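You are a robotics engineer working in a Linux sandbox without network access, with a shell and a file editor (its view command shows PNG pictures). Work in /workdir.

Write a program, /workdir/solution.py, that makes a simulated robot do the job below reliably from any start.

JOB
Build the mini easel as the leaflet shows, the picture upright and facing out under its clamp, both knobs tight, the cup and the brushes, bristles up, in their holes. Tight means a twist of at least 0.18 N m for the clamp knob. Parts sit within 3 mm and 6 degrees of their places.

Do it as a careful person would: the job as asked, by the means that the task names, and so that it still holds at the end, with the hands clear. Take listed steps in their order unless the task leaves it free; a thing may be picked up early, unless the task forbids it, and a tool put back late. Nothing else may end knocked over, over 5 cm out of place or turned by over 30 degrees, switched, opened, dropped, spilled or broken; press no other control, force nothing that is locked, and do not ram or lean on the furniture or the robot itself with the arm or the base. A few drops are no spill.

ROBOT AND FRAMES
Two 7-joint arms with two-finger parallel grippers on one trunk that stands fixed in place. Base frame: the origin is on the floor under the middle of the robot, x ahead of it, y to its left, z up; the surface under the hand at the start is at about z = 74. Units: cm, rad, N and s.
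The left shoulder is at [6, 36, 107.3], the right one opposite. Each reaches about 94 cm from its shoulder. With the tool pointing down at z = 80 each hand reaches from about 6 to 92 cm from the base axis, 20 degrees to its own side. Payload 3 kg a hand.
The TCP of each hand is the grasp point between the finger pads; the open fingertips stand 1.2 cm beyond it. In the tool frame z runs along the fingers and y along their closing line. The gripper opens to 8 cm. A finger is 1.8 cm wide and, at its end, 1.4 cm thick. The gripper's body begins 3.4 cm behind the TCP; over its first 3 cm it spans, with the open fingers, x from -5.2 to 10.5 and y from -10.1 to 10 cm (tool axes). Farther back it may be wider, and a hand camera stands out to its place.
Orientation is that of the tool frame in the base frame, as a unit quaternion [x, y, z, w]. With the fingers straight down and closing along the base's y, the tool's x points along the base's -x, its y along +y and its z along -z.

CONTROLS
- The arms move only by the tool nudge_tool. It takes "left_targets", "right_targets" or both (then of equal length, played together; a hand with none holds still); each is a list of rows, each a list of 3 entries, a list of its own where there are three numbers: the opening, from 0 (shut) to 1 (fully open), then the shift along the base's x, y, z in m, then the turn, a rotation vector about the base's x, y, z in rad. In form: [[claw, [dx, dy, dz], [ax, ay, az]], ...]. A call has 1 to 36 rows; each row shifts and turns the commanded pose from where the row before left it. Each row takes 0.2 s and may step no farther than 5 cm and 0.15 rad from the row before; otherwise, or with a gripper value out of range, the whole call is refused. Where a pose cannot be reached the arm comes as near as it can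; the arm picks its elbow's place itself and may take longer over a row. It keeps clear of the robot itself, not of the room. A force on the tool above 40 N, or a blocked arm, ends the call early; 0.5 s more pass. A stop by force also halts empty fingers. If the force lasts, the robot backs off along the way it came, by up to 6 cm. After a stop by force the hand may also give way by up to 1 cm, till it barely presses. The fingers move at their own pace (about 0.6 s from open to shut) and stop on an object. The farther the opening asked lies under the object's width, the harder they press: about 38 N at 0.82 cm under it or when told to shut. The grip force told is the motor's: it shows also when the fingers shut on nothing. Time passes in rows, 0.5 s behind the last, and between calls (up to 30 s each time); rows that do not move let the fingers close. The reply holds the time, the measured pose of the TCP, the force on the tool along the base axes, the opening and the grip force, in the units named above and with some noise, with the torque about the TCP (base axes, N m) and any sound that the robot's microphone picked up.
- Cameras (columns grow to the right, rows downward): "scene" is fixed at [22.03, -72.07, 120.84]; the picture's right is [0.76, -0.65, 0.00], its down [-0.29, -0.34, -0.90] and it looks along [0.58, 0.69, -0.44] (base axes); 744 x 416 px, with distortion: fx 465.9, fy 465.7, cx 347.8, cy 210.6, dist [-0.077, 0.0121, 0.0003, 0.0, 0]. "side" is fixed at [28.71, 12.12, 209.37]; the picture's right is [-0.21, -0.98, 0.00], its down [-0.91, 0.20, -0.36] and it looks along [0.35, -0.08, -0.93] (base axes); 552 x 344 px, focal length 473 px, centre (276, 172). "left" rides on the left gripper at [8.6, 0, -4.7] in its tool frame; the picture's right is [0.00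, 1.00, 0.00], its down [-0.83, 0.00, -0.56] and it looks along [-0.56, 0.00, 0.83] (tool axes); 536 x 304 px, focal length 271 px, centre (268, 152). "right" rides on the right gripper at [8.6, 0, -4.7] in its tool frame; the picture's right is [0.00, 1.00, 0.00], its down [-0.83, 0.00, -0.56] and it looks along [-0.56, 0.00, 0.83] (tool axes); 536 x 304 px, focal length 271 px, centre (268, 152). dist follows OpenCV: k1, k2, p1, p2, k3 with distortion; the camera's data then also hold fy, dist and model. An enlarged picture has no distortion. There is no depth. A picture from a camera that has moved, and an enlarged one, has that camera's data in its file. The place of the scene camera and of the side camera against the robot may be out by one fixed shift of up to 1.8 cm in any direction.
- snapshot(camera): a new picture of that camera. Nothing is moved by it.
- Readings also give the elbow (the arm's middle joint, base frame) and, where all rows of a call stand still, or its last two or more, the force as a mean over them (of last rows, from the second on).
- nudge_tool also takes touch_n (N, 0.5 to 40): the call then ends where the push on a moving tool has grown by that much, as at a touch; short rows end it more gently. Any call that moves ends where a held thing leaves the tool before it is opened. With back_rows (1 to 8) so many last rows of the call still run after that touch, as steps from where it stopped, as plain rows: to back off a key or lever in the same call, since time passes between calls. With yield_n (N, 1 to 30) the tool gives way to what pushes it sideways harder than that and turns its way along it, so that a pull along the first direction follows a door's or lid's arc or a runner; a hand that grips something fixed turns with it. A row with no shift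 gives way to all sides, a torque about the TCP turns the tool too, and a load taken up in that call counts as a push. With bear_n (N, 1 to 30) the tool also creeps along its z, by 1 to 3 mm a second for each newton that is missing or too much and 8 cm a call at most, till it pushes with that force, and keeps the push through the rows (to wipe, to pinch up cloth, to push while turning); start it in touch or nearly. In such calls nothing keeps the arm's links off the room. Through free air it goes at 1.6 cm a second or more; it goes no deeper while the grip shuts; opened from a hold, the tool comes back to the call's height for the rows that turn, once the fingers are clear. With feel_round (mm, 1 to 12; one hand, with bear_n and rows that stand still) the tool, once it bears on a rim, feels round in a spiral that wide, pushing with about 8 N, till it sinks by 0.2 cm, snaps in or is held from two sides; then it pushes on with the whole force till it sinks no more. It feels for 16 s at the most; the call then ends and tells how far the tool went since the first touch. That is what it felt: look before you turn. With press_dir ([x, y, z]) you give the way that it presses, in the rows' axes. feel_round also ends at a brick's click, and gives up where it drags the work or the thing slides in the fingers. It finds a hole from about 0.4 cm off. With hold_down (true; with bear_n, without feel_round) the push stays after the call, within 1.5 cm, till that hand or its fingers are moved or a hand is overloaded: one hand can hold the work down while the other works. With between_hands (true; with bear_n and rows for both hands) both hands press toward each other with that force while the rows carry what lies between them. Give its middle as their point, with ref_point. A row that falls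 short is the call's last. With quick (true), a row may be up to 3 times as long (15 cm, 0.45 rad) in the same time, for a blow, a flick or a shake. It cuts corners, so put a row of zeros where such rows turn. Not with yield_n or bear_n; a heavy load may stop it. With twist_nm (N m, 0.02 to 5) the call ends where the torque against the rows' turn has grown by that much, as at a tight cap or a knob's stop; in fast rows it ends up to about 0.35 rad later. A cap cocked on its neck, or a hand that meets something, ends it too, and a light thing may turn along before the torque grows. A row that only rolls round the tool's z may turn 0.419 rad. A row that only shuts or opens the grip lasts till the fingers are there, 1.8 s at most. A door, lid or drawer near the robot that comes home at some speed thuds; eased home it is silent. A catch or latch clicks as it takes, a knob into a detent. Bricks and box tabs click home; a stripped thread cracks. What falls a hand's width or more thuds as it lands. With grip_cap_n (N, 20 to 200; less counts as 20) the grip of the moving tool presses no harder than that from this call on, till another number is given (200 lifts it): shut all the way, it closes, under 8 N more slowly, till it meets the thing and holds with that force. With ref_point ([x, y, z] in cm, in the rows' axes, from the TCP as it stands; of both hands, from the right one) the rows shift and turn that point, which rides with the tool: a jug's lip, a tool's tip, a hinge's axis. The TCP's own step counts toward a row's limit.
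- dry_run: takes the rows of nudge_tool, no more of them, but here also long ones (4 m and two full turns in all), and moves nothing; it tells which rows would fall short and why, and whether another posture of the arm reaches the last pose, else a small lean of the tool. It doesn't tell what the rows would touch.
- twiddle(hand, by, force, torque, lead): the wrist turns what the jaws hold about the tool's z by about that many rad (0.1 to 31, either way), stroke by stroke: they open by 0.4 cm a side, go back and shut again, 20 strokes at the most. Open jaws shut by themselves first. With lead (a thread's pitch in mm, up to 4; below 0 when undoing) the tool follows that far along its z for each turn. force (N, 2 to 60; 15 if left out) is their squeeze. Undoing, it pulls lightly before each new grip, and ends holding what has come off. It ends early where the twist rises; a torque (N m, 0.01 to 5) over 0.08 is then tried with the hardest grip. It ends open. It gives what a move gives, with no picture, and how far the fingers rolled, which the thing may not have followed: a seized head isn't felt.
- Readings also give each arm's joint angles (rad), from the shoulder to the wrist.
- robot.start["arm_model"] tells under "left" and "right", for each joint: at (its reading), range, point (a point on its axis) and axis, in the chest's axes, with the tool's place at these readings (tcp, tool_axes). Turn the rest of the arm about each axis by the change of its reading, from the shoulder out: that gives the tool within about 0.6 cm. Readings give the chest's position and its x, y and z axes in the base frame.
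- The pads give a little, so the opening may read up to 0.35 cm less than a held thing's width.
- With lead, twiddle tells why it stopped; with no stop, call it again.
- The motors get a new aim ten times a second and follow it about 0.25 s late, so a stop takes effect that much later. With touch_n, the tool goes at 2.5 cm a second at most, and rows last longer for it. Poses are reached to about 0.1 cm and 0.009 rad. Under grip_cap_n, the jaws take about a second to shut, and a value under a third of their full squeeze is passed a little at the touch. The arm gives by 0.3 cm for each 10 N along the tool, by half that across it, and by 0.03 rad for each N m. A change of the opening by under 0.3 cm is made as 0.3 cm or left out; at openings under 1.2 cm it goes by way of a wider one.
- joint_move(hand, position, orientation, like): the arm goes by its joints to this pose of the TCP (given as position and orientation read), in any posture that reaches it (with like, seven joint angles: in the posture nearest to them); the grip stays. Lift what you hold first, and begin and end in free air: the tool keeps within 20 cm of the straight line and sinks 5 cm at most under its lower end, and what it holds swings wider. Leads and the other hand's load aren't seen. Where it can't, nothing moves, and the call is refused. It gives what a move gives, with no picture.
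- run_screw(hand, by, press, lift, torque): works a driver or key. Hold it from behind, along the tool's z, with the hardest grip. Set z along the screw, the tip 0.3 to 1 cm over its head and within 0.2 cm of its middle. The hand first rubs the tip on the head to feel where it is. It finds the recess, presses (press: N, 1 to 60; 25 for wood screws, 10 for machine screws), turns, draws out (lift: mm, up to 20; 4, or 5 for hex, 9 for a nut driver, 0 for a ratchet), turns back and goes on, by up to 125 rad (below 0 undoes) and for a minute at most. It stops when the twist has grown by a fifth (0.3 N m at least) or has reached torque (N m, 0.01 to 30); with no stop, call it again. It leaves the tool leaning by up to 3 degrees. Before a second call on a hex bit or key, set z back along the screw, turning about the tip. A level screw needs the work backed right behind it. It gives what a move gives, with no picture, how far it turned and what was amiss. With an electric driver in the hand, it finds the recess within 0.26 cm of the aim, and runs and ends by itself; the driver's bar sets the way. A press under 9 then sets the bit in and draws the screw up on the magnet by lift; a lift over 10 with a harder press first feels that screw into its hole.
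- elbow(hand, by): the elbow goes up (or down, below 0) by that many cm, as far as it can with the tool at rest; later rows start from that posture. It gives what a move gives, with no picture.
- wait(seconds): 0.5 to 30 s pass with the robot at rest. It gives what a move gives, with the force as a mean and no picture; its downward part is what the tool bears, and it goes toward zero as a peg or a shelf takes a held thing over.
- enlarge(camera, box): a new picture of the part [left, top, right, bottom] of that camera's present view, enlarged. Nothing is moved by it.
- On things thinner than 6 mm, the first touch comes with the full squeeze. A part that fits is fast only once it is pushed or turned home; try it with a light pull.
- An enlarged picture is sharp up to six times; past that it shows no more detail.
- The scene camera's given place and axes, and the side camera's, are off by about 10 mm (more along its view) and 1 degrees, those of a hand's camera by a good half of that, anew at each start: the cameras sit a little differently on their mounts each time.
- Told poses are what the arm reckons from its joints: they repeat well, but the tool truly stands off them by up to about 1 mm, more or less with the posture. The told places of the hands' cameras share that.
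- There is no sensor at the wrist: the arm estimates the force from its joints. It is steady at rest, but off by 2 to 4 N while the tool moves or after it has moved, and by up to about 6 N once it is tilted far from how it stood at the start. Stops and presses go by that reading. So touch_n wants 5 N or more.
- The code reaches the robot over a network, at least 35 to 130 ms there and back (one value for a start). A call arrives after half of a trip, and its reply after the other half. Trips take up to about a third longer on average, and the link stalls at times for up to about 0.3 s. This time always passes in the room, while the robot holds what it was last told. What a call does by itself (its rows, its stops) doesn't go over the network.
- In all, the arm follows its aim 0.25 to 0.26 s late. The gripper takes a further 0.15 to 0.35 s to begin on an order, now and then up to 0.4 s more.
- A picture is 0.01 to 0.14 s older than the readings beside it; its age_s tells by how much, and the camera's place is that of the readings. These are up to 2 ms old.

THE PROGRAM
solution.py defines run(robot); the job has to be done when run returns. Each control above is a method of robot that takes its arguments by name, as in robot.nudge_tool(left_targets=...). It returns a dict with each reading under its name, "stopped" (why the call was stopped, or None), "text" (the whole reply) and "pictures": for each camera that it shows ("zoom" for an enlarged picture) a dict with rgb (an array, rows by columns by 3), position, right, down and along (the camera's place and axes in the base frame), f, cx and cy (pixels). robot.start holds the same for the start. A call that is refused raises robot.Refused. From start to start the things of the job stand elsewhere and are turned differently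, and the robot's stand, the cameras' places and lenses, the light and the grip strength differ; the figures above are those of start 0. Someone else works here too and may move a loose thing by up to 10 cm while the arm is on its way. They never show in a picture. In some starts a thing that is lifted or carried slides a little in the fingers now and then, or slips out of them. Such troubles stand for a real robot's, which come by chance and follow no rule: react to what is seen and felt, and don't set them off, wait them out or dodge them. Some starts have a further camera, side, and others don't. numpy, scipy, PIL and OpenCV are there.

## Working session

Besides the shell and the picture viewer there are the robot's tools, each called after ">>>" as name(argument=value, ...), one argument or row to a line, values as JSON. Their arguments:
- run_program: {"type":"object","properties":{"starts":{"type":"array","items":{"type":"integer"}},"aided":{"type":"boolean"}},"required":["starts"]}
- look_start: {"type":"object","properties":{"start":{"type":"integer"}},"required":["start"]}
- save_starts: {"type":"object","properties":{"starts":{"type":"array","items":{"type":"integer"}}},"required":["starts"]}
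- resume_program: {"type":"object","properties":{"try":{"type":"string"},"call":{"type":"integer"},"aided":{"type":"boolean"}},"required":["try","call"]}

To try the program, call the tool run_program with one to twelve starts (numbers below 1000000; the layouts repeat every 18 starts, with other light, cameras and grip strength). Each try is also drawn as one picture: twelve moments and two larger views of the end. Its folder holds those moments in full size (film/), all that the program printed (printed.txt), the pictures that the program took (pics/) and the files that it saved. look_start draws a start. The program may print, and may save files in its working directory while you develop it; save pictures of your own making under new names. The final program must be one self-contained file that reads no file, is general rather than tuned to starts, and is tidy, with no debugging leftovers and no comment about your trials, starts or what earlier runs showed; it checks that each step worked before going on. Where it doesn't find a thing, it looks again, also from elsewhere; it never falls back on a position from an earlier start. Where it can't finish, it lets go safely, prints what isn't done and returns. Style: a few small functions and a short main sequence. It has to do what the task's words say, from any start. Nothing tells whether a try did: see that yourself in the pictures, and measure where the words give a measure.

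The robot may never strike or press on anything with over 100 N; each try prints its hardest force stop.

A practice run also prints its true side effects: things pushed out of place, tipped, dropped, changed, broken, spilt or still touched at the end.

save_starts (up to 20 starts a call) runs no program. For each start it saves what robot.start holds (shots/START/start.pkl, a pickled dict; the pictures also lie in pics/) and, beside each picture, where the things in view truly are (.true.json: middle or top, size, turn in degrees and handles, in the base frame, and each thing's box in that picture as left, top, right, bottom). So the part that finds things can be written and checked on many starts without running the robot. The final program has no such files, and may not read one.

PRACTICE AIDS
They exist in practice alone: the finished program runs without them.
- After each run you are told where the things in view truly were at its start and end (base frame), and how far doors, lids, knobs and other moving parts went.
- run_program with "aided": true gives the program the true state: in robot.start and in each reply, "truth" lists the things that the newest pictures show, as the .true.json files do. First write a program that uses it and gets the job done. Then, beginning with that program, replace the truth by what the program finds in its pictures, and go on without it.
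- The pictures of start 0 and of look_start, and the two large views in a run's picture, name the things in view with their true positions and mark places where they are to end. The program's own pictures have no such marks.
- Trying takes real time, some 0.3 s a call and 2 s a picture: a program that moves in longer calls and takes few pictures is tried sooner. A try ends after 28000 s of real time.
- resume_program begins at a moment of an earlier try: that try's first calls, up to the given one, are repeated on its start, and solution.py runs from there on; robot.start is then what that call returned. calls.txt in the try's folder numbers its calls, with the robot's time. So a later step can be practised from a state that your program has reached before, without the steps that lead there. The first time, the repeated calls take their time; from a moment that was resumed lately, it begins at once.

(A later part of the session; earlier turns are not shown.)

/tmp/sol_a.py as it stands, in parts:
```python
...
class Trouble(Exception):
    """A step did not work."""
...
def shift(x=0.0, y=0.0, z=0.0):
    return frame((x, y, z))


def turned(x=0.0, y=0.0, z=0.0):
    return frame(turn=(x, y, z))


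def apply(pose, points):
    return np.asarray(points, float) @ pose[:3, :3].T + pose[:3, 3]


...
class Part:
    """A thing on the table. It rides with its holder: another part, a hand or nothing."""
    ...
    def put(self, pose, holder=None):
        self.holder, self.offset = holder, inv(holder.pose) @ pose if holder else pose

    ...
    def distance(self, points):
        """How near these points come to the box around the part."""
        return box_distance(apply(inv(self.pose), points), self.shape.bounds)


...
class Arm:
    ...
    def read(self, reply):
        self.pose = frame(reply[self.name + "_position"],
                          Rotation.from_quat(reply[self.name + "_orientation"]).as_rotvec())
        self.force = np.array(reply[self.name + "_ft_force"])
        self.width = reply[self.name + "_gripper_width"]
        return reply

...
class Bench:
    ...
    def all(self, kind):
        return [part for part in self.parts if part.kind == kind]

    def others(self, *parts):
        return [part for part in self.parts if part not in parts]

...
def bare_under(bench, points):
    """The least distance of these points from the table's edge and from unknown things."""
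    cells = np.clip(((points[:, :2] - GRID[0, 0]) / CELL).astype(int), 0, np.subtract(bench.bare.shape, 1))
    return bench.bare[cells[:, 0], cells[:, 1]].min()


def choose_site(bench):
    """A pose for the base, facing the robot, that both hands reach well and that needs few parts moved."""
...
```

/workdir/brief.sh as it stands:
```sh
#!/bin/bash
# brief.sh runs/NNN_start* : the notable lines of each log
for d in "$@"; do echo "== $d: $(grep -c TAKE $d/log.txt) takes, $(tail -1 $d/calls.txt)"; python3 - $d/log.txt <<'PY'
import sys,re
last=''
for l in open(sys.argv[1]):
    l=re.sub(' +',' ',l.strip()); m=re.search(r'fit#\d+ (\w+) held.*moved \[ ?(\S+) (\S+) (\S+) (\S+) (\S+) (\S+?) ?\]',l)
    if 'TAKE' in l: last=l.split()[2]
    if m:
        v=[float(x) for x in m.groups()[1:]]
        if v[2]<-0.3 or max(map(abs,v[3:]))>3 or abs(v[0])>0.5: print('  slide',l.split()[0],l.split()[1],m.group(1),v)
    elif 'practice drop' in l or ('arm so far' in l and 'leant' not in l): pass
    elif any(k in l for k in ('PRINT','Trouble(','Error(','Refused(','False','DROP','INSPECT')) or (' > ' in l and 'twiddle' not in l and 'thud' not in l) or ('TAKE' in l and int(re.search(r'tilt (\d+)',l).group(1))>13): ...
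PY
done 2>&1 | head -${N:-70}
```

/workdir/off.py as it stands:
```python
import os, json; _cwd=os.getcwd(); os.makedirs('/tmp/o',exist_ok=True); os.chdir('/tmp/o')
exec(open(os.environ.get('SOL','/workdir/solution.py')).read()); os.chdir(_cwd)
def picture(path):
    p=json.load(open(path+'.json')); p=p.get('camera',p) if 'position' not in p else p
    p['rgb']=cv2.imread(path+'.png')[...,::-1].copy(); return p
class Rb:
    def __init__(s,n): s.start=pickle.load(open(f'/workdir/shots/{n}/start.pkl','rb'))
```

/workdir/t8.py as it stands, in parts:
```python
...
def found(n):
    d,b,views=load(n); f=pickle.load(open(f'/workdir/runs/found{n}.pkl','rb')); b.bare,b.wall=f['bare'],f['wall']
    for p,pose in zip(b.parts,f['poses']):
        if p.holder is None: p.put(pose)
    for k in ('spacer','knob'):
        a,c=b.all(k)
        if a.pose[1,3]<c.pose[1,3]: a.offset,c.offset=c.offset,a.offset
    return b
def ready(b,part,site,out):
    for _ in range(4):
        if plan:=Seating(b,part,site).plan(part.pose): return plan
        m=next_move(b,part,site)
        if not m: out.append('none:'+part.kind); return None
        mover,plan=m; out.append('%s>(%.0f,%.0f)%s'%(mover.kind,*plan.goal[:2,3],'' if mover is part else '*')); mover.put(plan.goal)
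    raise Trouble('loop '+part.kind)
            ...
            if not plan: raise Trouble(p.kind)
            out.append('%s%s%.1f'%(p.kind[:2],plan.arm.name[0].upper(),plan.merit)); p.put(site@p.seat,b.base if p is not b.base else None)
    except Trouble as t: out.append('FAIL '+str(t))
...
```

View /workdir/runs/047_start41/film.png

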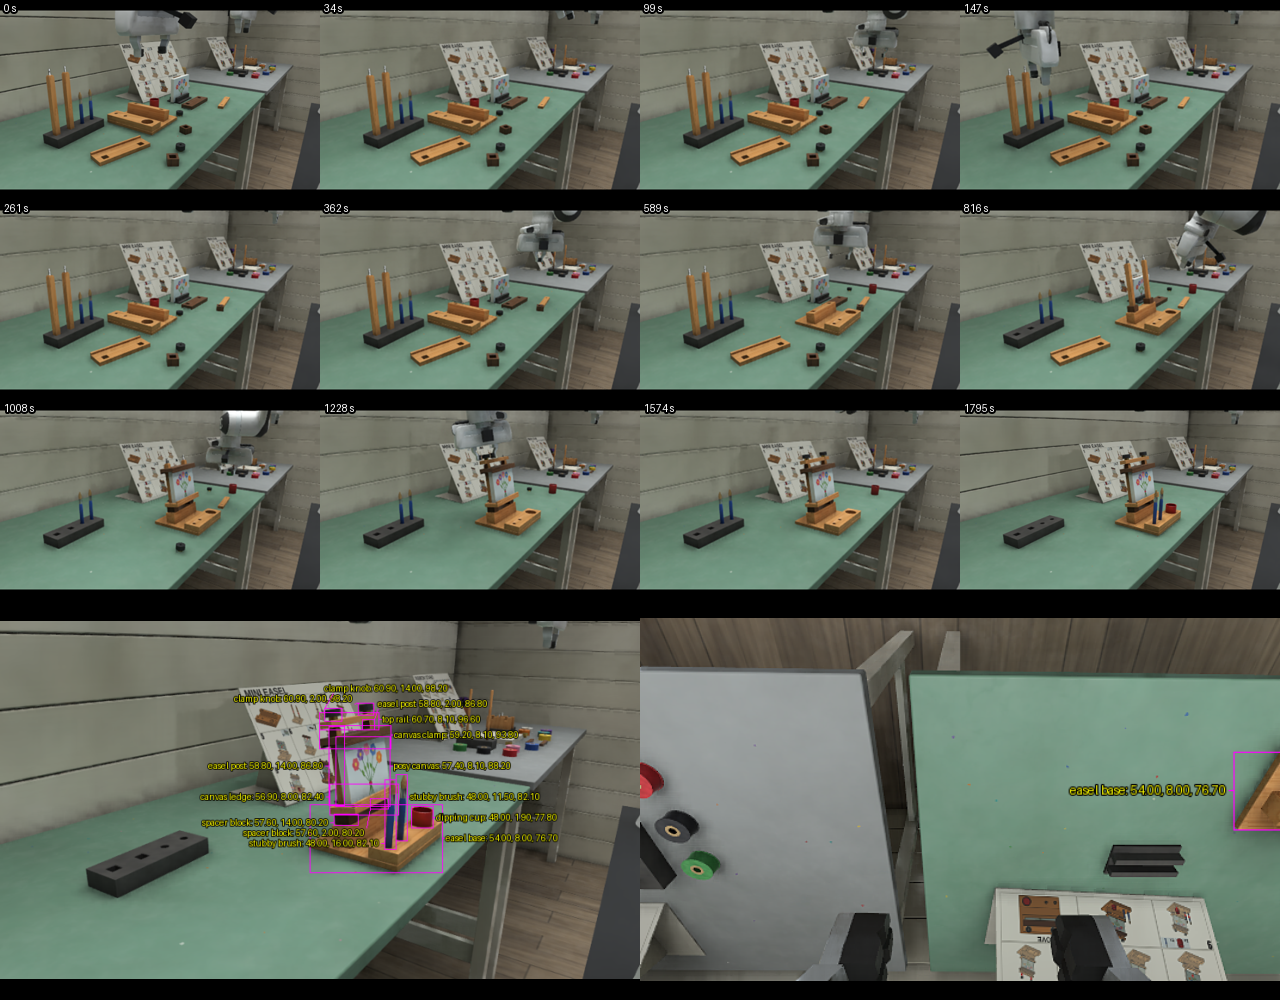

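```bash
cd /workdir; ls runs/047_start41 | grep -v "^fit\|pkl$" | head -40; ls runs/047_start41/film; grep -h twiddle runs/047_start41/log.txt | cut -c1-400
```

```text
calls.txt
film
film.png
i0211_cup.jpg
i0238_spacer.jpg
i0846_cup.jpg
log.txt
pics
printed.txt
solution.py
z0126_trouble.jpg
z0387_post.jpg
z0420_post.jpg
z0455_spacer.jpg
z0490_spacer.jpg
z0527_ledge.jpg
z0567_canvas.jpg
z0603_clamp.jpg
z0644_rail.jpg
z0691_knob.jpg
z0742_knob.jpg
z0758_trouble.jpg
z0878_cup.jpg
z0914_brush.jpg
z0947_brush.jpg
00_0s.png
01_34s.png
02_99s.png
03_147s.png
04_261s.png
05_362s.png
06_589s.png
07_816s.png
08_1008s.png
09_1228s.png
10_1574s.png
11_1795s.png
[683]    > twiddle {'hand': 'left', 'by': 31, 'torque': 0.3, 'lead': 1.0}  ['fingers rolled: 16.232', 'strokes: 6']
[684]    > twiddle {'hand': 'left', 'by': 31, 'torque': 0.3, 'lead': 1.0}  ['fingers rolled: 15.882', 'strokes: 6']
[685]    > twiddle {'hand': 'left', 'by': 31, 'torque': 0.3, 'lead': 1.0} the twist at the wrist rose to the torque asked for ['fingers rolled: 4.782', 'strokes: 4']
[734]    > twiddle {'hand': 'right', 'by': 31, 'torque': 0.3, 'lead': 1.0}  ['fingers rolled: 17.104', 'strokes: 6']
[735]    > twiddle {'hand': 'right', 'by': 31, 'torque': 0.3, 'lead': 1.0}  ['fingers rolled: 15.708', 'strokes: 6']
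[736]    > twiddle {'hand': 'right', 'by': 31, 'torque': 0.3, 'lead': 1.0} the twist at the wrist rose to the torque asked for ['fingers rolled: 4.433', 'strokes: 4']
```

```bash
cd /workdir; cat t6.py | head -20; cat > t14.py <<'EOF'
# planner on jittered layouts: t14.py first last
import sys; _a=sys.argv[1:]; sys.argv=sys.argv[:1]
exec(open('t8.py').read())
def jitter(b,seed):
    r=np.random.default_rng(seed); loose=[p for p in b.parts if p.holder is None and p.kind!='leaflet']
    for _ in range(3):
      for p in r.permutation(loose):
        for k in range(30):
            small=p.kind in('spacer','knob','cup'); s=5 if small else 2.5
            yaw=r.uniform(-pi,pi) if small or (p.kind in('base','ledge','rail') and r.random()<0.3) else r.normal(0,0.12)
            pose=shift(*r.normal(0,s,2))@p.pose@turned(z=yaw); skin=apply(pose,p.shape.skin)
            if 32<pose[0,3]<84 and abs(pose[1,3])<54 and bare_under(b,skin)>1.5 and min(o.distance(skin) for o in b.others(p) if o.holder is not p)>2.2 and min(Part(p.kind,pose).distance(o.skin) for o in b.others(p) if o.holder is not p)>2.2:
                p.put(pose); break
    for k in ('spacer','knob'):
        a,c=b.all(k)
        if a.pose[1,3]<c.pose[1,3]: a.offset,c.offset=c.offset,a.offset
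def trial(seed):
    b=found(18+seed%18); jitter(b,seed); out=[]; site=choose_site(b)
    try:
        for p in b.job[1:]:
            if p.holder is None: ready(b,p,site,out)
        out.append('|')
        for p in b.job:
            plan=ready(b,p,site,out)
            if not plan: raise Trouble(p.kind+' at %s'%p.pose[:2,3])
            if plan.merit<0.3: out.append('%s%s%.1f'%(p.kind[:2],plan.arm.name[0].upper(),plan.merit))
            p.put(site@p.seat,b.base if p is not b.base else None)
    except Trouble as t: out.append('FAIL '+str(t))
    print(seed,site[:2,3],' '.join(out),flush=True); return b,site
if len(_a)==2:
    for seed in range(int(_a[0]),int(_a[1])): trial(seed)
EOF
cp solution.py /tmp/sol_a.py; SOL=/tmp/sol_a.py nohup python3 t14.py 0 54 > /tmp/j1.txt 2>&1 &
sleep 100; cat /tmp/j1.txt
```

```text
exec(open('off.py').read())
import glob,time
def load(n):
    d=pickle.load(open(glob.glob(f'/workdir/runs/02[12]_start{n}/survey.pkl')[0],'rb'))
    class R: start=d['start']
    b=Bench(R); views=[]
    for name,p,pose in d['views']:
        a=b.arms[name=='right']; a.pose=pose; views.append(View(a,p))
    return d,b,views
if __name__=='__main__':
  _ref=Survey.refine; LOG={}
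  def ref(s,part,*a):
      r=_ref(s,part,*a); LOG.setdefault(id(part),[]).append(r[1]); return r
  Survey.refine=ref
  for n in map(int,sys.argv[1:]):
    d,b,views=load(n); T=true_poses(d['truth']); T['leaflet']=[p@shift(y=-9.65) for p in T['leaflet']]; t0=time.time(); LOG.clear()
    b.find_all(views); miss=b.missing; out=[]
    for p in b.parts:
        if p.kind in ('post','brush'): continue
        tr=min(T[p.kind],key=lambda q:gap(q,p.pose)[0]); sym=HOLDS[p.kind][2] if p.kind in HOLDS else 1
0 [58.  0.] spacer>(58,44) clamp>(74,-48) knob>(50,20) |
1 [58. -4.] spacer>(50,-44) knob>(54,32) cup>(70,-52) |
2 [50.  4.] spacer>(78,16) ledge>(38,48) knob>(74,28) knob>(58,-40) |
```

>>> run_program(
  starts=[54,55,56,58,60,61,63,64,65,66,67,68],
  aided=true,
)

```text
start 54: the program ran to its end; ended at 1710 s after 867 calls; force stops 0; side effects: none; picture: runs/048_start54/film.png
truly, at the start (base frame, cm): easel base middle [85.0, 6.7, 76.7], turned 4.0 degrees; easel post middle [78.6, 37.4, 85.7], turned -68.0 degrees; spacer block middle [50.3, 4.9, 75.1], turned 69.0 degrees; stubby brush middle [82.4, 27.7, 81.1], turned -68.0 degrees; easel post middle [80.6, 32.3, 85.7], turned -68.0 degrees; spacer block middle [64.6, 17.3, 75.1], turned -166.0 degrees; stubby brush middle [84.1, 23.5, 81.1], turned -68.0 degrees; canvas ledge middle [59.7, 26.5, 74.9], turned 179.0 degrees; posy canvas middle [81.3, -22.3, 80.1], turned -74.0 degrees; canvas clamp middle [71.4, -20.0, 74.8], turned -87.0 degrees; top rail middle [55.1, -31.3, 74.6], turned -51.0 degrees; dipping cup middle [53.6, -11.9, 76.4], turned -126.0 degrees; clamp knob middle [61.3, -13.4, 74.9], turned 86.0 degrees; clamp knob middle [67.4, -4.1, 74.9], turned 20.0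 degrees; canvas holder middle [81.3, -22.3, 75.3], turned -74.0 degrees
truly, at the end (base frame, cm): easel base middle [54.1, 4.1, 76.7], turned -90.0 degrees; easel post middle [58.8, -1.9, 86.8], turned -1.0 degrees; spacer block middle [57.7, -1.9, 80.2], turned 90.0 degrees; stubby brush middle [48.1, 12.1, 82.1], turned -61.0 degrees; easel post middle [58.8, 10.1, 86.8], turned 179.0 degrees; spacer block middle [57.6, 10.1, 80.2], turned 90.0 degrees; stubby brush middle [48.1, 7.6, 82.1], turned -29.0 degrees; canvas ledge middle [57.0, 4.1, 82.4], turned -90.0 degrees; posy canvas middle [57.4, 4.0, 88.2], turned -90.0 degrees; canvas clamp middle [59.2, 4.1, 93.8], turned -90.0 degrees; top rail middle [60.7, 4.1, 96.6], turned 90.0 degrees; dipping cup middle [48.1, -2.2, 77.8], turned 174.0 degrees; clamp knob middle [60.9, -1.9, 98.2], turned 2.0 degrees; clamp knob middle [60.8, 10.1, 98.2], turned -100.0 degrees

start 55: the program ran to its end; ended at 1069 s after 743 calls; force stops 0; side effects: none; picture: runs/048_start55/film.png
truly, at the start (base frame, cm): easel base middle [63.1, -3.7, 76.7], turned -99.0 degrees; easel post middle [80.0, 26.8, 85.7], turned -79.0 degrees; spacer block middle [49.6, 21.6, 75.1], turned -61.0 degrees; stubby brush middle [81.9, 16.5, 81.1], turned -79.0 degrees; easel post middle [81.0, 21.4, 85.7], turned -79.0 degrees; spacer block middle [48.4, 6.7, 75.1], turned -40.0 degrees; stubby brush middle [82.8, 12.0, 81.1], turned -79.0 degrees; canvas ledge middle [61.0, 20.0, 74.9], turned 56.0 degrees; posy canvas middle [77.4, -29.9, 80.1], turned -95.0 degrees; canvas clamp middle [57.7, -25.8, 74.8], turned -80.0 degrees; top rail middle [45.4, -18.6, 74.6], turned -56.0 degrees;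 dipping cup middle [79.8, -5.5, 76.4], turned -71.0 degrees; clamp knob middle [47.5, 14.3, 74.9], turned 139.0 degrees; clamp knob middle [43.9, 0.1, 74.9], turned -143.0 degrees; canvas holder middle [77.4, -29.9, 75.3], turned -95.0 degrees; parts holder middle [81.4, 19.4, 75.5], turned -79.0 degrees
truly, at the end (base frame, cm): easel base middle [58.2, 2.8, 77.6], turned -90.0 degrees; easel post middle [63.1, -4.2, 87.0], turned 1.0 degrees; spacer block middle [49.6, 21.6, 75.1], turned -61.0 degrees; stubby brush middle [81.9, 16.5, 81.1], turned -79.0 degrees; easel post middle [91.7, 21.5, 76.5], turned -96.0 degrees; spacer block middle [53.8, 40.1, 75.1], turned 45.0 degrees; stubby brush middle [82.8, 12.0, 81.1], turned -79.0 degrees; canvas ledge middle [61.0, 20.0, 75.0], turned 55.0 degrees; posy canvas middle [77.4, -29.9, 80.1], turned -95.0 degrees; canvas clamp middle [57.7, -25.8, 74.8], turned -80.0 degrees; top rail middle [45.4, -18.6, 74.6], turned -56.0 degrees; dipping cup middle [70.0, -47.9, 76.4], turned -42.0 degrees; clamp knob middle [47.5, 14.3, 74.9], turned 139.0 degrees; clamp knob middle [43.9, 0.1, 74.9], turned -143.0 degrees

start 56: the program ran to its end; ended at 1711 s after 881 calls; force stops 0; side effects: none; picture: runs/048_start56/film.png
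truly, at the start (base frame, cm): easel base middle [49.4, 8.3, 76.7], turned -85.0 degrees; easel post middle [57.6, 44.0, 85.7], turned -76.0 degrees; spacer block middle [34.4, -4.3, 75.1], turned -88.0 degrees; stubby brush middle [60.1, 33.8, 81.1], turned -76.0 degrees; easel post middle [58.9, 38.7, 85.7], turned -76.0 degrees; spacer block middle [66.0, 19.7, 75.1], turned -120.0 degrees; stubby brush middle [61.2, 29.5, 81.1], turned -76.0 degrees; canvas ledge middle [41.3, 34.8, 74.9], turned 171.0 degrees; posy canvas middle [61.0, -20.9, 80.1], turned -89.0 degrees; canvas clamp middle [47.6, -19.2, 74.8], turned -116.0 degrees; top rail middle [32.4, -20.9, 74.6], turned 128.0 degrees; dipping cup middle [36.2, 25.8, 76.4], turned 90.0 degrees; clamp knob middle [63.6, 1.3, 74.9], turned -50.0 degrees; clamp knob middle [64.9, -5.0, 74.9], turned 171.0 degrees; canvas holder middle [61.0, -20.9, 75.3], turned -89.0 degrees; easel leaflet middle [81.0, -24.7, 87.3], turned -97.0 degrees
truly, at the end (base frame, cm): easel base middle [58.1, 4.2, 76.7], turned -91.0 degrees; easel post middle [62.8, -1.9, 86.8], turned -91.0 degrees; spacer block middle [61.5, -1.8, 80.2], turned -1.0 degrees; stubby brush middle [52.3, 12.3, 82.1], turned 180.0 degrees; easel post middle [63.0, 10.1, 86.8], turned 179.0 degrees; spacer block middle [61.8, 10.2, 80.2], turned -1.0 degrees; stubby brush middle [52.1, 7.9, 82.1], turned 29.0 degrees; canvas ledge middle [61.0, 4.2, 82.4], turned -91.0 degrees; posy canvas middle [61.5, 4.2, 88.2], turned -91.0 degrees; canvas clamp middle [63.4, 4.1, 93.8], turned -91.0 degrees; top rail middle [64.8, 4.0, 96.6], turned 89.0 degrees; dipping cup middle [52.0, -1.8, 77.8], turned 118.0 degrees; clamp knob middle [65.1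, 10.1, 98.2], turned 159.0 degrees; clamp knob middle [64.9, -1.9, 98.2], turned 166.0 degrees; parts holder middle [59.4, 36.8, 75.5], turned -76.0 degrees

start 58: the program ran to its end; ended at 1502 s after 724 calls; force stops 0; side effects: none; picture: runs/048_start58/film.png
truly, at the start (base frame, cm): easel base middle [66.8, 2.5, 76.7], turned 103.0 degrees; easel post middle [71.4, 32.6, 85.7], turned -121.0 degrees; spacer block middle [45.3, 7.3, 75.1], turned 28.0 degrees; stubby brush middle [66.0, 23.5, 81.1], turned -121.0 degrees; easel post middle [68.6, 27.8, 85.7], turned -121.0 degrees; spacer block middle [55.5, 28.5, 75.1], turned 43.0 degrees; stubby brush middle [63.7, 19.7, 81.1], turned -121.0 degrees; canvas ledge middle [47.0, 39.5, 74.9], turned 153.0 degrees; posy canvas middle [65.8, -28.1, 80.1], turned -92.0 degrees; canvas clamp middle [50.6, -27.6, 74.8], turned -5.0 degrees; top rail middle [38.7, -8.8, 74.6], turned 83.0 degrees; dipping cup middle [49.3, 17.5, 76.4], turned -116.0 degrees; clamp knob middle [51.9, -10.3, 74.9], turned 95.0 degrees; clamp knob middle [43.5, 25.4, 74.9], turned -54.0 degrees; parts holder middle [67.6, 26.1, 75.5], turned -121.0 degrees; canvas holder middle [65.8, -28.1, 75.3], turned -92.0 degrees
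truly, at the end (base frame, cm): easel base middle [58.1, -3.8, 76.7], turned -90.0 degrees; easel post middle [62.7, -9.8, 86.8], turned -1.0 degrees; spacer block middle [61.6, -9.8, 80.2], turned -91.0 degrees; stubby brush middle [52.1, 4.3, 82.1], turned 150.0 degrees; easel post middle [62.8, 2.2, 86.8], turned 178.0 degrees; spacer block middle [61.7, 2.2, 80.2], turned 89.0 degrees; stubby brush middle [52.1, -0.2, 82.1], turned -150.0 degrees; canvas ledge middle [61.0, -3.8, 82.4], turned -90.0 degrees; posy canvas middle [61.4, -3.9, 88.2], turned -90.0 degrees; canvas clamp middle [63.2, -3.8, 93.8], turned -90.0 degrees; top rail middle [64.7, -3.8, 96.6], turned 90.0 degrees; dipping cup middle [52.0, -9.9, 77.8], turned -146.0 degrees; clamp knob middle [64.8, -9.9, 98.2], turned 114.0 degrees; clamp knob middle [64.9, 2.2, 98.2], turned -143.0 degrees

start 60: the program ran to its end; ended at 1524 s after 807 calls; force stops 0; side effects: none; picture: runs/048_start60/film.png
truly, at the start (base frame, cm): easel base middle [61.4, 14.6, 76.7], turned -92.0 degrees; easel post middle [69.4, 50.0, 85.7], turned -67.0 degrees; spacer block middle [75.4, 20.5, 75.1], turned -121.0 degrees; stubby brush middle [73.6, 40.4, 81.1], turned -67.0 degrees; easel post middle [71.6, 45.0, 85.7], turned -67.0 degrees; spacer block middle [45.5, 11.7, 75.1], turned -107.0 degrees; stubby brush middle [75.4, 36.3, 81.1], turned -67.0 degrees; canvas ledge middle [45.9, 52.2, 74.9], turned 88.0 degrees; posy canvas middle [67.8, -17.3, 80.1], turned -118.0 degrees; canvas clamp middle [56.9, -15.3, 74.8], turned -90.0 degrees; top rail middle [42.5, -15.8, 74.6], turned 129.0 degrees; dipping cup middle [45.7, -1.1, 76.4], turned 132.0 degrees; clamp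 knob middle [42.6, 40.1, 74.9], turned -64.0 degrees; clamp knob middle [59.1, 34.2, 74.9], turned -73.0 degrees; canvas holder middle [67.8, -17.3, 75.3], turned -118.0 degrees; easel leaflet middle [87.4, -21.7, 87.3], turned -83.0 degrees
truly, at the end (base frame, cm): easel base middle [58.0, 8.0, 76.7], turned -90.0 degrees; easel post middle [62.7, 2.0, 86.8], turned -1.0 degrees; spacer block middle [61.6, 14.0, 80.2], turned -90.0 degrees; stubby brush middle [52.0, 16.0, 82.1], turned -179.0 degrees; easel post middle [62.7, 14.0, 86.8], turned 179.0 degrees; spacer block middle [61.6, 2.0, 80.2], turned -90.0 degrees; stubby brush middle [52.0, 11.4, 82.1], turned -60.0 degrees; canvas ledge middle [61.0, 8.0, 82.4], turned -90.0 degrees; posy canvas middle [61.3, 8.0, 88.2], turned -90.0 degrees; canvas clamp middle [63.2, 8.0, 93.8], turned -90.0 degrees; top rail middle [64.6, 8.0, 96.6], turned 90.0 degrees; dipping cup middle [52.0, 1.8, 77.8], turned 132.0 degrees; clamp knob middle [64.8, 14.0, 98.2], turned -106.0 degrees; clamp knob middle [64.8, 2.0, 98.2], turned 161.0 degrees

start 61: the program ran to its end; ended at 1444 s after 719 calls; force stops 0; side effects: none; picture: runs/048_start61/film.png
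truly, at the start (base frame, cm): easel base middle [75.0, -2.8, 76.7], turned 179.0 degrees; easel post middle [79.3, 28.0, 85.7], turned -66.0 degrees; spacer block middle [50.8, 15.0, 75.1], turned 35.0 degrees; stubby brush middle [83.5, 18.4, 81.1], turned -66.0 degrees; easel post middle [81.5, 23.0, 85.7], turned -66.0 degrees; spacer block middle [44.3, 6.9, 75.1], turned -131.0 degrees; stubby brush middle [85.3, 14.3, 81.1], turned -66.0 degrees; canvas ledge middle [62.7, 24.5, 74.9], turned -107.0 degrees; posy canvas middle [75.4, -30.5, 80.1], turned -90.0 degrees; canvas clamp middle [61.8, -30.0, 74.8], turned -76.0 degrees; top rail middle [52.6, -22.7, 74.6], turned 91.0 degrees; dipping cup middle [51.7, -9.2, 76.4], turned 71.0 degrees; clamp knob middle [54.9, 28.6, 74.9], turned -91.0 degrees; clamp knob middle [54.5, 0.3, 74.9], turned 68.0 degrees; canvas holder middle [75.4, -30.5, 75.3], turned -90.0 degrees; parts holder middle [82.3, 21.2, 75.5], turned -66.0 degrees
truly, at the end (base frame, cm): easel base middle [58.0, -0.1, 76.7], turned -91.0 degrees; easel post middle [62.7, -6.2, 86.8], turned -1.0 degrees; spacer block middle [61.7, 5.8, 80.2], turned 89.0 degrees; stubby brush middle [52.1, 7.9, 82.1], turned -32.0 degrees; easel post middle [62.8, 5.8, 86.8], turned 178.0 degrees; spacer block middle [61.6, -6.2, 80.2], turned 90.0 degrees; stubby brush middle [52.1, 3.4, 82.1], turned -1.0 degrees; canvas ledge middle [61.0, -0.2, 82.4], turned -91.0 degrees; posy canvas middle [61.4, -0.2, 88.2], turned -91.0 degrees; canvas clamp middle [63.2, -0.2, 93.8], turned -91.0 degrees; top rail middle [64.7, -0.3, 96.6], turned 89.0 degrees; dipping cup middle [52.0, -6.3, 77.8], turned 41.0 degrees; clamp knob middle [64.9, 5.8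, 98.2], turned 146.0 degrees; clamp knob middle [64.8, -6.2, 98.2], turned 79.0 degrees

start 63: the program ran to its end; ended at 1467 s after 740 calls; force stops 0; side effects: none; picture: runs/048_start63/film.png
truly, at the start (base frame, cm): easel base middle [71.2, 6.8, 76.7], turned -179.0 degrees; easel post middle [80.9, 35.5, 85.7], turned -86.0 degrees; spacer block middle [44.2, 4.0, 75.1], turned 66.0 degrees; stubby brush middle [81.6, 25.0, 81.1], turned -86.0 degrees; easel post middle [81.3, 30.0, 85.7], turned -86.0 degrees; spacer block middle [65.8, 37.6, 75.1], turned 62.0 degrees; stubby brush middle [81.9, 20.5, 81.1], turned -86.0 degrees; canvas ledge middle [48.4, 37.5, 74.9], turned 56.0 degrees; posy canvas middle [73.1, -19.3, 80.1], turned -115.0 degrees; canvas clamp middle [55.6, -18.5, 74.8], turned -87.0 degrees; top rail middle [47.2, -9.9, 74.6], turned -101.0 degrees; dipping cup middle [69.3, 26.2, 76.4], turned -147.0 degrees; clamp knob middle [48.7, 14.6, 74.9], turned 60.0 degrees; clamp knob middle [57.1, -5.8, 74.9], turned -25.0 degrees; canvas holder middle [73.1, -19.3, 75.3], turned -115.0 degrees; easel leaflet middle [97.2, -16.5, 87.3], turned -96.0 degrees
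truly, at the end (base frame, cm): easel base middle [58.0, 3.8, 76.7], turned -90.0 degrees; easel post middle [62.8, -2.1, 86.8], turned -1.0 degrees; spacer block middle [61.6, -2.2, 80.2], turned 90.0 degrees; stubby brush middle [52.1, 11.9, 82.1], turned -61.0 degrees; easel post middle [62.8, 9.8, 86.8], turned 180.0 degrees; spacer block middle [61.7, 9.9, 80.2], turned 90.0 degrees; stubby brush middle [52.1, 7.4, 82.1], turned -1.0 degrees; canvas ledge middle [61.0, 3.8, 82.4], turned -90.0 degrees; posy canvas middle [61.5, 3.8, 88.2], turned -90.0 degrees; canvas clamp middle [63.3, 3.8, 93.8], turned -90.0 degrees; top rail middle [64.8, 3.8, 96.6], turned -90.0 degrees; dipping cup middle [52.1, -2.4, 77.8], turned -147.0 degrees; clamp knob middle [64.9, 9.8, 98.2], turned -32.0 degrees; clamp knob middle [64.9, -2.1, 98.2], turned -14.0 degrees

start 64: the program ran to its end; ended at 1532 s after 741 calls; force stops 0; side effects: none; picture: runs/048_start64/film.png
truly, at the start (base frame, cm): easel base middle [79.8, -2.5, 76.7], turned -179.0 degrees; easel post middle [79.1, 26.0, 85.7], turned -75.0 degrees; spacer block middle [55.8, 18.3, 75.1], turned -73.0 degrees; stubby brush middle [81.8, 15.8, 81.1], turned -75.0 degrees; easel post middle [80.5, 20.7, 85.7], turned -75.0 degrees; spacer block middle [54.2, 25.2, 75.1], turned 64.0 degrees; stubby brush middle [82.9, 11.5, 81.1], turned -75.0 degrees; canvas ledge middle [63.7, 5.5, 74.9], turned -100.0 degrees; posy canvas middle [75.1, -23.9, 80.1], turned -114.0 degrees; canvas clamp middle [55.0, -45.0, 74.8], turned -108.0 degrees; top rail middle [54.5, -10.3, 74.6], turned 80.0 degrees; dipping cup middle [47.3, -7.2, 76.4], turned 91.0 degrees; clamp knob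 middle [41.9, 8.9, 74.9], turned 49.0 degrees; clamp knob middle [63.4, -12.7, 74.9], turned -137.0 degrees; canvas holder middle [75.1, -23.9, 75.3], turned -114.0 degrees
truly, at the end (base frame, cm): easel base middle [58.2, 3.9, 76.7], turned -89.0 degrees; easel post middle [63.0, -2.1, 86.8], turned -1.0 degrees; spacer block middle [61.9, -2.1, 80.2], turned 0.0 degrees; stubby brush middle [52.2, 11.8, 82.1], turned -60.0 degrees; easel post middle [62.9, 9.9, 86.8], turned 179.0 degrees; spacer block middle [61.8, 9.9, 80.2], turned 1.0 degrees; stubby brush middle [52.2, 7.3, 82.1], turned 30.0 degrees; canvas ledge middle [61.2, 3.9, 82.4], turned -89.0 degrees; posy canvas middle [61.6, 3.9, 88.2], turned -89.0 degrees; canvas clamp middle [63.4, 3.9, 93.8], turned -89.0 degrees; top rail middle [64.9, 3.9, 96.6], turned 91.0 degrees; dipping cup middle [52.4, -2.4, 77.8], turned 92.0 degrees; clamp knob middle [64.9, 9.9, 98.2], turned -32.0 degrees; clamp knob middle [65.1, -2.1, 98.2], turned -140.0 degrees

start 65: the program ran to its end; ended at 1585 s after 824 calls; force stops 0; side effects: none; picture: runs/048_start65/film.png
truly, at the start (base frame, cm): easel base middle [66.9, 3.3, 76.7], turned 25.0 degrees; easel post middle [77.7, 39.1, 85.7], turned -109.0 degrees; spacer block middle [43.3, 16.9, 75.1], turned 176.0 degrees; stubby brush middle [74.2, 29.2, 81.1], turned -109.0 degrees; easel post middle [75.9, 33.9, 85.7], turned -109.0 degrees; spacer block middle [43.6, 24.0, 75.1], turned -56.0 degrees; stubby brush middle [72.8, 25.0, 81.1], turned -109.0 degrees; canvas ledge middle [51.5, 32.5, 74.9], turned -90.0 degrees; posy canvas middle [65.8, -22.7, 80.1], turned -85.0 degrees; canvas clamp middle [57.3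, -24.1, 74.8], turned -87.0 degrees; top rail middle [41.2, -15.4, 74.6], turned -105.0 degrees; dipping cup middle [73.8, -15.1, 76.4], turned 85.0 degrees; clamp knob middle [39.3, 10.9, 74.9], turned 36.0 degrees; clamp knob middle [49.9, -3.5, 74.9], turned -153.0 degrees; canvas holder middle [65.8, -22.7, 75.3], turned -85.0 degrees; easel leaflet middle [93.0, -26.4, 87.3], turned -90.0 degrees
truly, at the end (base frame, cm): easel base middle [58.0, 3.9, 76.7], turned -89.0 degrees; easel post middle [62.9, -2.0, 86.8], turned -179.0 degrees; spacer block middle [61.6, -2.0, 80.2], turned -179.0 degrees; stubby brush middle [51.9, 11.8, 82.1], turned 151.0 degrees; easel post middle [62.7, 9.9, 86.8], turned -179.0 degrees; spacer block middle [61.5, 10.0, 80.2], turned 1.0 degrees; stubby brush middle [51.9, 7.3, 82.1], turned -29.0 degrees; canvas ledge middle [60.9, 4.0, 82.4], turned -89.0 degrees; posy canvas middle [61.4, 3.9, 88.2], turned -89.0 degrees; canvas clamp middle [63.3, 4.0, 93.8], turned -89.0 degrees; top rail middle [64.7, 3.9, 96.6], turned -89.0 degrees; dipping cup middle [52.1, -2.4, 77.8], turned -4.0 degrees; clamp knob middle [64.8, 10.0, 98.2], turned -43.0 degrees; clamp knob middle [65.0, -2.0, 98.2], turned -146.0 degrees

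start 66: the program ran to its end; ended at 861 s after 606 calls; force stops 0; side effects: none; picture: runs/048_start66/film.png
truly, at the start (base frame, cm): easel base middle [58.2, -3.7, 76.7], turned 37.0 degrees; easel post middle [65.0, 29.0, 85.7], turned -58.0 degrees; spacer block middle [29.3, -3.3, 75.1], turned 151.0 degrees; stubby brush middle [70.5, 20.1, 81.1], turned -58.0 degrees; easel post middle [67.9, 24.3, 85.7], turned -58.0 degrees; spacer block middle [39.1, 17.0, 75.1], turned 129.0 degrees; stubby brush middle [72.8, 16.2, 81.1], turned -58.0 degrees; canvas ledge middle [43.9, 38.0, 74.9], turned 29.0 degrees; posy canvas middle [56.8, -25.7, 80.1], turned -116.0 degrees; canvas clamp middle [34.0, -31.2, 74.8], turned -96.0 degrees; top rail middle [44.1, -39.3, 74.6], turned -92.0 degrees; dipping cup middle [33.5, -15.3, 76.4], turned 62.0 degrees; clamp knob middle [35.5, -7.8, 74.9], turned 157.0 degrees; clamp knob middle [40.4, 6.4, 74.9], turned -85.0 degrees; canvas holder middle [56.8, -25.7, 75.3], turned -116.0 degrees; easel leaflet middle [83.4, -29.9, 87.3], turned -88.0 degrees
truly, at the end (base frame, cm): easel base middle [58.0, 0.2, 76.7], turned -90.0 degrees; easel post middle [62.8, -5.9, 86.8], turned 0.0 degrees; spacer block middle [29.3, -3.3, 75.1], turned 151.0 degrees; stubby brush middle [70.5, 20.1, 81.1], turned -58.0 degrees; easel post middle [62.8, 6.1, 86.8], turned 180.0 degrees; spacer block middle [57.5, 9.0, 76.9], turned -108.0 degrees; stubby brush middle [72.8, 16.2, 81.1], turned -58.0 degrees; canvas ledge middle [43.9, 38.0, 74.9], turned 29.0 degrees; posy canvas middle [56.8, -25.7, 80.1], turned -116.0 degrees; canvas clamp middle [34.0, -31.2, 74.8], turned -96.0 degrees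; top rail middle [44.1, -39.3, 74.6], turned -92.0 degrees; dipping cup middle [33.5, -15.3, 76.4], turned 62.0 degrees; clamp knob middle [35.5, -7.8, 74.9], turned 157.0 degrees; clamp knob middle [40.4, 6.4, 74.9], turned -85.0 degrees

start 67: the program ran to its end; ended at 1819 s after 951 calls; force stops 0; side effects: none; picture: runs/048_start67/film.png
truly, at the start (base frame, cm): easel base middle [73.4, 7.3, 76.7], turned 82.0 degrees; easel post middle [75.6, 41.9, 85.7], turned -81.0 degrees; spacer block middle [58.9, 23.2, 75.1], turned -31.0 degrees; stubby brush middle [77.2, 31.5, 81.1], turned -81.0 degrees; easel post middle [76.4, 36.5, 85.7], turned -81.0 degrees; spacer block middle [47.4, 29.2, 75.1], turned 4.0 degrees; stubby brush middle [77.9, 27.1, 81.1], turned -81.0 degrees; canvas ledge middle [57.1, 40.5, 74.9], turned 24.0 degrees; posy canvas middle [75.5, -13.3, 80.1], turned -75.0 degrees; canvas clamp middle [64.2, -20.7, 74.8], turned -91.0 degrees; top rail middle [51.4, -29.4, 74.6], turned 72.0 degrees; dipping cup middle [46.3, 5.5, 76.4], turned 168.0 degrees; clamp knob middle [66.1, 24.5, 74.9], turned 170.0 degrees; clamp knob middle [44.9, -10.1, 74.9], turned 81.0 degrees; canvas holder middle [75.5, -13.3, 75.3], turned -75.0 degrees; easel leaflet middle [96.9, -26.5, 87.3], turned -97.0 degrees
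truly, at the end (base frame, cm): easel base middle [58.3, 3.9, 76.7], turned -90.0 degrees; easel post middle [63.0, -2.1, 86.8], turned -1.0 degrees; spacer block middle [61.9, -2.1, 80.2], turned 90.0 degrees; stubby brush middle [52.3, 11.9, 82.1], turned -180.0 degrees; easel post middle [63.0, 9.9, 86.8], turned 179.0 degrees; spacer block middle [61.9, 9.9, 80.2], turned 0.0 degrees; stubby brush middle [52.3, 7.4, 82.1], turned -30.0 degrees; canvas ledge middle [61.3, 3.9, 82.4], turned -90.0 degrees; posy canvas middle [61.6, 3.9, 88.2], turned -90.0 degrees; canvas clamp middle [63.4, 3.9, 93.8], turned -90.0 degrees; top rail middle [64.9, 3.9, 96.6], turned 90.0 degrees; dipping cup middle [52.3, -2.4, 77.8], turned -60.0 degrees; clamp knob middle [65.0, 9.9, 98.2], turned -17.0 degrees; clamp knob middle [65.1, -2.1, 98.2], turned 113.0 degrees

start 68: the program ran to its end; ended at 1718 s after 902 calls; force stops 0; side effects: none; picture: runs/048_start68/film.png
truly, at the start (base frame, cm): easel base middle [77.1, 6.2, 76.7], turned -136.0 degrees; easel post middle [78.1, 39.6, 85.7], turned -104.0 degrees; spacer block middle [49.4, 17.5, 75.1], turned 13.0 degrees; stubby brush middle [75.5, 29.5, 81.1], turned -104.0 degrees; easel post middle [76.7, 34.3, 85.7], turned -104.0 degrees; spacer block middle [48.9, 40.4, 75.1], turned -58.0 degrees; stubby brush middle [74.4, 25.1, 81.1], turned -104.0 degrees; canvas ledge middle [64.6, 31.7, 74.9], turned 95.0 degrees; posy canvas middle [82.1, -18.6, 80.1], turned -105.0 degrees; canvas clamp middle [72.4, -24.6, 74.8], turned -90.0 degrees; top rail middle [61.8, -30.3, 74.6], turned -110.0 degrees; dipping cup middle [49.8, -1.0, 76.4], turned 63.0 degrees; clamp knob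 middle [54.9, 13.0, 74.9], turned 145.0 degrees; clamp knob middle [60.4, 2.5, 74.9], turned -166.0 degrees; canvas holder middle [82.1, -18.6, 75.3], turned -105.0 degrees; easel leaflet middle [102.1, -18.3, 87.3], turned -89.0 degrees
truly, at the end (base frame, cm): easel base middle [58.0, -4.1, 76.7], turned -90.0 degrees; easel post middle [62.8, -10.0, 86.8], turned 0.0 degrees; spacer block middle [61.7, -10.0, 80.2], turned -90.0 degrees; stubby brush middle [52.0, 3.9, 82.1], turned 150.0 degrees; easel post middle [62.8, 1.9, 86.8], turned 179.0 degrees; spacer block middle [61.6, 1.9, 80.2], turned 0.0 degrees; stubby brush middle [52.1, -0.6, 82.1], turned -91.0 degrees; canvas ledge middle [61.0, -4.1, 82.4], turned -90.0 degrees; posy canvas middle [61.4, -4.1, 88.2], turned -90.0 degrees; canvas clamp middle [63.3, -4.1, 93.8], turned -90.0 degrees; top rail middle [64.7, -4.1, 96.6], turned -90.0 degrees; dipping cup middle [52.1, -10.3, 77.8], turned 94.0 degrees; clamp knob middle [64.9, 1.9, 98.2], turned 79.0 degrees; clamp knob middle [64.9, -10.0, 98.2], turned -166.0 degrees
```

```bash
cd /workdir; N=60 ./brief.sh runs/048_start55 runs/048_start66; cat /tmp/j1.txt | grep -c . ; grep "FAIL\|0\.[0-2]" /tmp/j1.txt
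```

```text
== runs/048_start55: 5 takes, 743 1068.6 s wait
  slide [335] fit#16 post [-0.07, 0.17, -0.56, 0.52, 0.28, -0.13]
  [339] PRINT Trying again: the base is not where it was expected.
  [487] INSPECT 30 guesses 5 views [90.81 21.58 77.22] -> post at [91.7 21.5 76.4] tilt 100 [([91.7, 21.5, 76.5], 100)] fits 0.77/487 0.72/504
  [487] HANDOVER False
  [487] PRINT Trying again: no hand can bring the post to its place.
  [548] HANDOVER False
  [548] PRINT Trying again: no hand can bring the post to its place.
  [609] HANDOVER False
  [609] PRINT Trying again: no hand can bring the post to its place.
  [670] HANDOVER False
  [670] PRINT Trying again: no hand can bring the post to its place.
  [731] HANDOVER False
  [731] PRINT Trying again: no hand can bring the post to its place.
  [731] PRINT Stopped: no hand can bring the post to its place. Not in place: post, spacer, spacer, ledge, canvas, clamp, rail, knob, knob, cup, brush, brush
== runs/048_start66: 4 takes, 606 860.6 s wait
  [265] PRINT Trying again: the left hand did not arrive: stopped in row 27 (left hand): the held thing left the tool; the commanded pose is now the measured one.
  [350] INSPECT 18 guesses 6 views [57.65 8.86 76.8 ] -> spacer at [57.5 9. 76.9] tilt 89 [([57.5, 9.0, 76.9], 90)] fits 0.81/620 0.43/146
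  [350] PRINT Trying again: no hand can bring the spacer to its place.
  [411] PRINT Trying again: no hand can bring the spacer to its place.
  [472] PRINT Trying again: no hand can bring the spacer to its place.
  [533] PRINT Trying again: no hand can bring the spacer to its place.
  [594] PRINT Trying again: no hand can bring the spacer to its place.
  [594] PRINT Stopped: no hand can bring the spacer to its place. Not in place: spacer, spacer, ledge, canvas, clamp, rail, knob, knob, cup, brush, brush
40
10 [58.  4.] ledge>(62,40) knob>(78,44) | none:base FAIL base at [81.46 -6.12]
14 [58. -4.] knob>(66,52) knob>(66,-48) cup>(78,-44) | none:base FAIL base at [80.5  12.14]
24 [58.  4.] spacer>(54,32) | leL0.2
36 [58.  0.] spacer>(62,48) spacer>(70,-40) knob>(74,52) cup>(58,-52) | none:base FAIL base at [78.26  5.53]
```

```bash
cd /workdir; awk -F'[][]' '$2>=255 && $2<=430' runs/048_start55/log.txt | cut -c1-250 | head -50; ls runs/048_start55 | grep -v "^fit00" | tr '\n' ' '
```

```text
[258]   fit#12 post  0.89/105 moved [-0.03 -0.04  0.01  0.13  0.42  0.21] at [81.08 21.41 74.41]
[262]   width 1.56 F [ 1.8  0.9 -1.7]
[266]   fit#13 post held 0.93/84 0.72/56 0.54/40 0.43/25 0.41/23 0.42/24 moved [-0.22  0.06  0.02  0.17  0.36 -0.05] at [84.91 21.4  84.5 ]
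[270]   fit#14 base  0.95/289 moved [-0.01  0.11 -0.09 -0.    0.   -0.06] at [57.96  0.27 73.97]
[273]   fit#15 base  0.99/186 moved [-0.06 -0.03  0.02 -0.   -0.   -0.01] at [57.94  0.33 73.98]
[275]   bring  [-0.03  0.07  0.06 -0.1  -0.2   0.  ] F [-0.4  0.4 -1.6]
[277]   bring  [ 0.02 -0.06 -0.01 -0.1  -0.2   0.  ] F [ 0.3  0.9 -2.4]
[279]   bring TOUCH [-0.03  0.03  1.5  -0.02  0.05  0.12] F [-0.6  2.  -2.2]
[281]   bring  [-0.06  0.01  0.11 -0.04  0.03  0.19] F [-0.5 -1.  -7.3]
[283]   bring  [-0.01 -0.    0.   -0.04  0.03  0.19] F [-0.2 -0.8 -7. ]
[285]   bring  [-0.04 -0.02  0.05 -0.04  0.03  0.19] F [ 1.1 -1.1 -6.9]
[287]   bring TOUCH [ 0.05 -0.04  3.42 -0.28 -0.21  0.14] F [ 1.7  0.2 -3.6]
[289]   bring  [ 0.14 -0.16  0.06 -0.53 -0.63  0.08] F [ 1.3 -2.4 -1.9]
[291]   bring  [ 0.03 -0.04 -0.01 -0.61 -0.7   0.14] F [-0.5 -2.5 -1.8]
[293]   bring  [-0.02 -0.02  0.03 -0.69 -0.62  0.14] F [ 0.4 -2.3  0.8]
[295]   bring TOUCH [-0.16  0.06  2.05 -0.54 -0.15  0.2 ] F [ 0.3 -0.1 -4.4]
[297]   bring  [-0.05  0.16 -0.17 -0.2  -0.13  0.16] F [ 0.1  1.2 -8.4]
[299]   bring  [ 0.01 -0.01  0.05 -0.2  -0.13  0.16] F [-0.6  0.4 -7.6]
[301]   bring  [ 0.01 -0.01  0.01 -0.2  -0.13  0.16] F [ 0.4  1.2 -6.2]
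[303]   bring TOUCH [ 0.01 -0.03  2.98 -0.27 -0.37  0.05] F [ 1.4 -0.1 -0.4]
[305]   bring  [ 0.17 -0.11 -0.05 -0.45 -0.71  0.08] F [ 0.  -1.7 -1.6]
[307]   bring  [ 0.07  0.02  0.   -0.44 -0.87  0.07] F [ 0.2 -2.  -2.3]
[309]   bring  [ 0.01  0.05  0.06 -0.29 -0.71  0.1 ] F [ 1.1 -2.4  1. ]
[311]   bring TOUCH [-0.23  0.02  2.09 -0.45 -0.39  0.19] F [ 0.4  0.6 -3.8]
[313]   bring  [-0.    0.08 -0.11 -0.04 -0.13  0.18] F [ 1.4  0.  -7.8]
[315]   bring  [-0.02  0.09 -0.01 -0.04 -0.13  0.18] F [ 1.4  1.  -7.2]
[317]   bring  [ 0.04 -0.13  0.03 -0.2  -0.13  0.16] F [ 2.   0.8 -6.1]
[319]   bring TOUCH [ 0.11 -0.08  3.3  -0.37 -0.47  0.19] F [ 1.6  1.2 -2.8]
[321]   bring  [ 0.07 -0.11  0.06 -0.45 -0.71  0.08] F [ 1.4  0.3 -1.5]
[323]   bring  [-0.04 -0.06 -0.03 -0.61 -0.55  0.07] F [-0.2  0.4 -1.5]
[325]   bring  [-0.1  -0.01  0.04 -0.77 -0.39  0.07] F [-0.3  0.7  0.2]
[327]   bring TOUCH [-0.13  0.12  2.16 -0.38 -0.31  0.21] F [ 1.8  0.2 -4.4]
[329]   bring  [ 0.11 -0.03  0.02 -0.43 -0.53  0.01] F [ 2.1 -1.2 -0.2]
[331]   bring  [-0.04  0.12 -0.12 -0.03 -0.3   0.09] F [ 0.5 -0.2 -1.1]
[335]   fit#16 post held 0.34/6 0.36/8 0.29/-2 0.27/-5 0.28/-5 0.28/-5 0.44/18 0.44/20 0.36/10 0.28/-4 0.28/-5 0.28/-5 moved [-0.07  0.17 -0.56  0.52  0.28 -0.13] at [73.74 10.43 80.3 ]
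[339]   fit#17 base  0.25/-23 0.30/0 moved [ 0.  0. -0.  0.  0.  0.] at [57.94  0.33 73.98]
[339] PRINT Trying again: the base is not where it was expected.
[339] SAVED c339
[339]   clear [('post', 1.56), (None, 4.49)] [ 61.3   14.21 100.89]
[351]   bring  [-0.07 -0.07  0.06 -0.37 -0.39 -0.09] F [ 0.9  0.5 -0.4]
[353]   bring  [ 0.02  0.02 -0.08 -0.37 -0.39 -0.09] F [ 0.4  1.8 -0.7]
[355]   bring TOUCH [ 0.    0.06  2.56 -0.24 -0.41 -0.18] F [ 1.9  0.7 -1.1]
[357]   bring  [-0.06  0.01 -0.1  -0.37 -0.39 -0.09] F [ 2.1  1.1 -3.9]
[359]   bring  [ 0.05 -0.06  0.02 -0.37 -0.39 -0.09] F [ 2.1  0.7 -3.3]
[361]   bring  [-0.02 -0.01  0.04 -0.37 -0.39 -0.09] F [ 2.1  0.7 -3.2]
[363]   bring TOUCH [ 0.03 -0.01  2.56 -0.35 -0.4  -0.2 ] F [ 0.9  1.  -0.8]
[365]   bring  [ 0.01  0.01 -0.06 -0.37 -0.39 -0.09] F [-0.7  0.5 -2.2]
[367]   bring  [-0.02 -0.05  0.03 -0.37 -0.39 -0.09] F [-0.4  0.7 -1.6]
[369]   bring  [-0.01  0.1  -0.03 -0.37 -0.39 -0.09] F [ 0.3  0.  -1.1]
[371]   bring TOUCH [ 0.03  0.05  2.56 -0.24 -0.41 -0.18] F [ 1.3 -0.1  0.3]
c339.pkl c487.pkl c548.pkl c609.pkl c670.pkl c731.pkl calls.txt film film.png fit010_base.jpg fit011_post.jpg fit012_post.jpg fit013_post.jpg fit014_base.jpg fit015_base.jpg fit016_post.jpg fit017_base.jpg h464.pkl i0487_post.jpg i487.pkl log.txt pics printed.txt s0.pkl s1_220.pkl s2_253.pkl s2_487.pkl s2_548.pkl s2_609.pkl s2_670.pkl s2_731.pkl solution.py t107.pkl t127.pkl t150.pkl t220.pkl t253.pkl z0252_post.jpg z0339_trouble.jpg z0487_trouble.jpg z0548_trouble.jpg z0609_trouble.jpg z0670_trouble.jpg z0731_trouble.jpg 
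```

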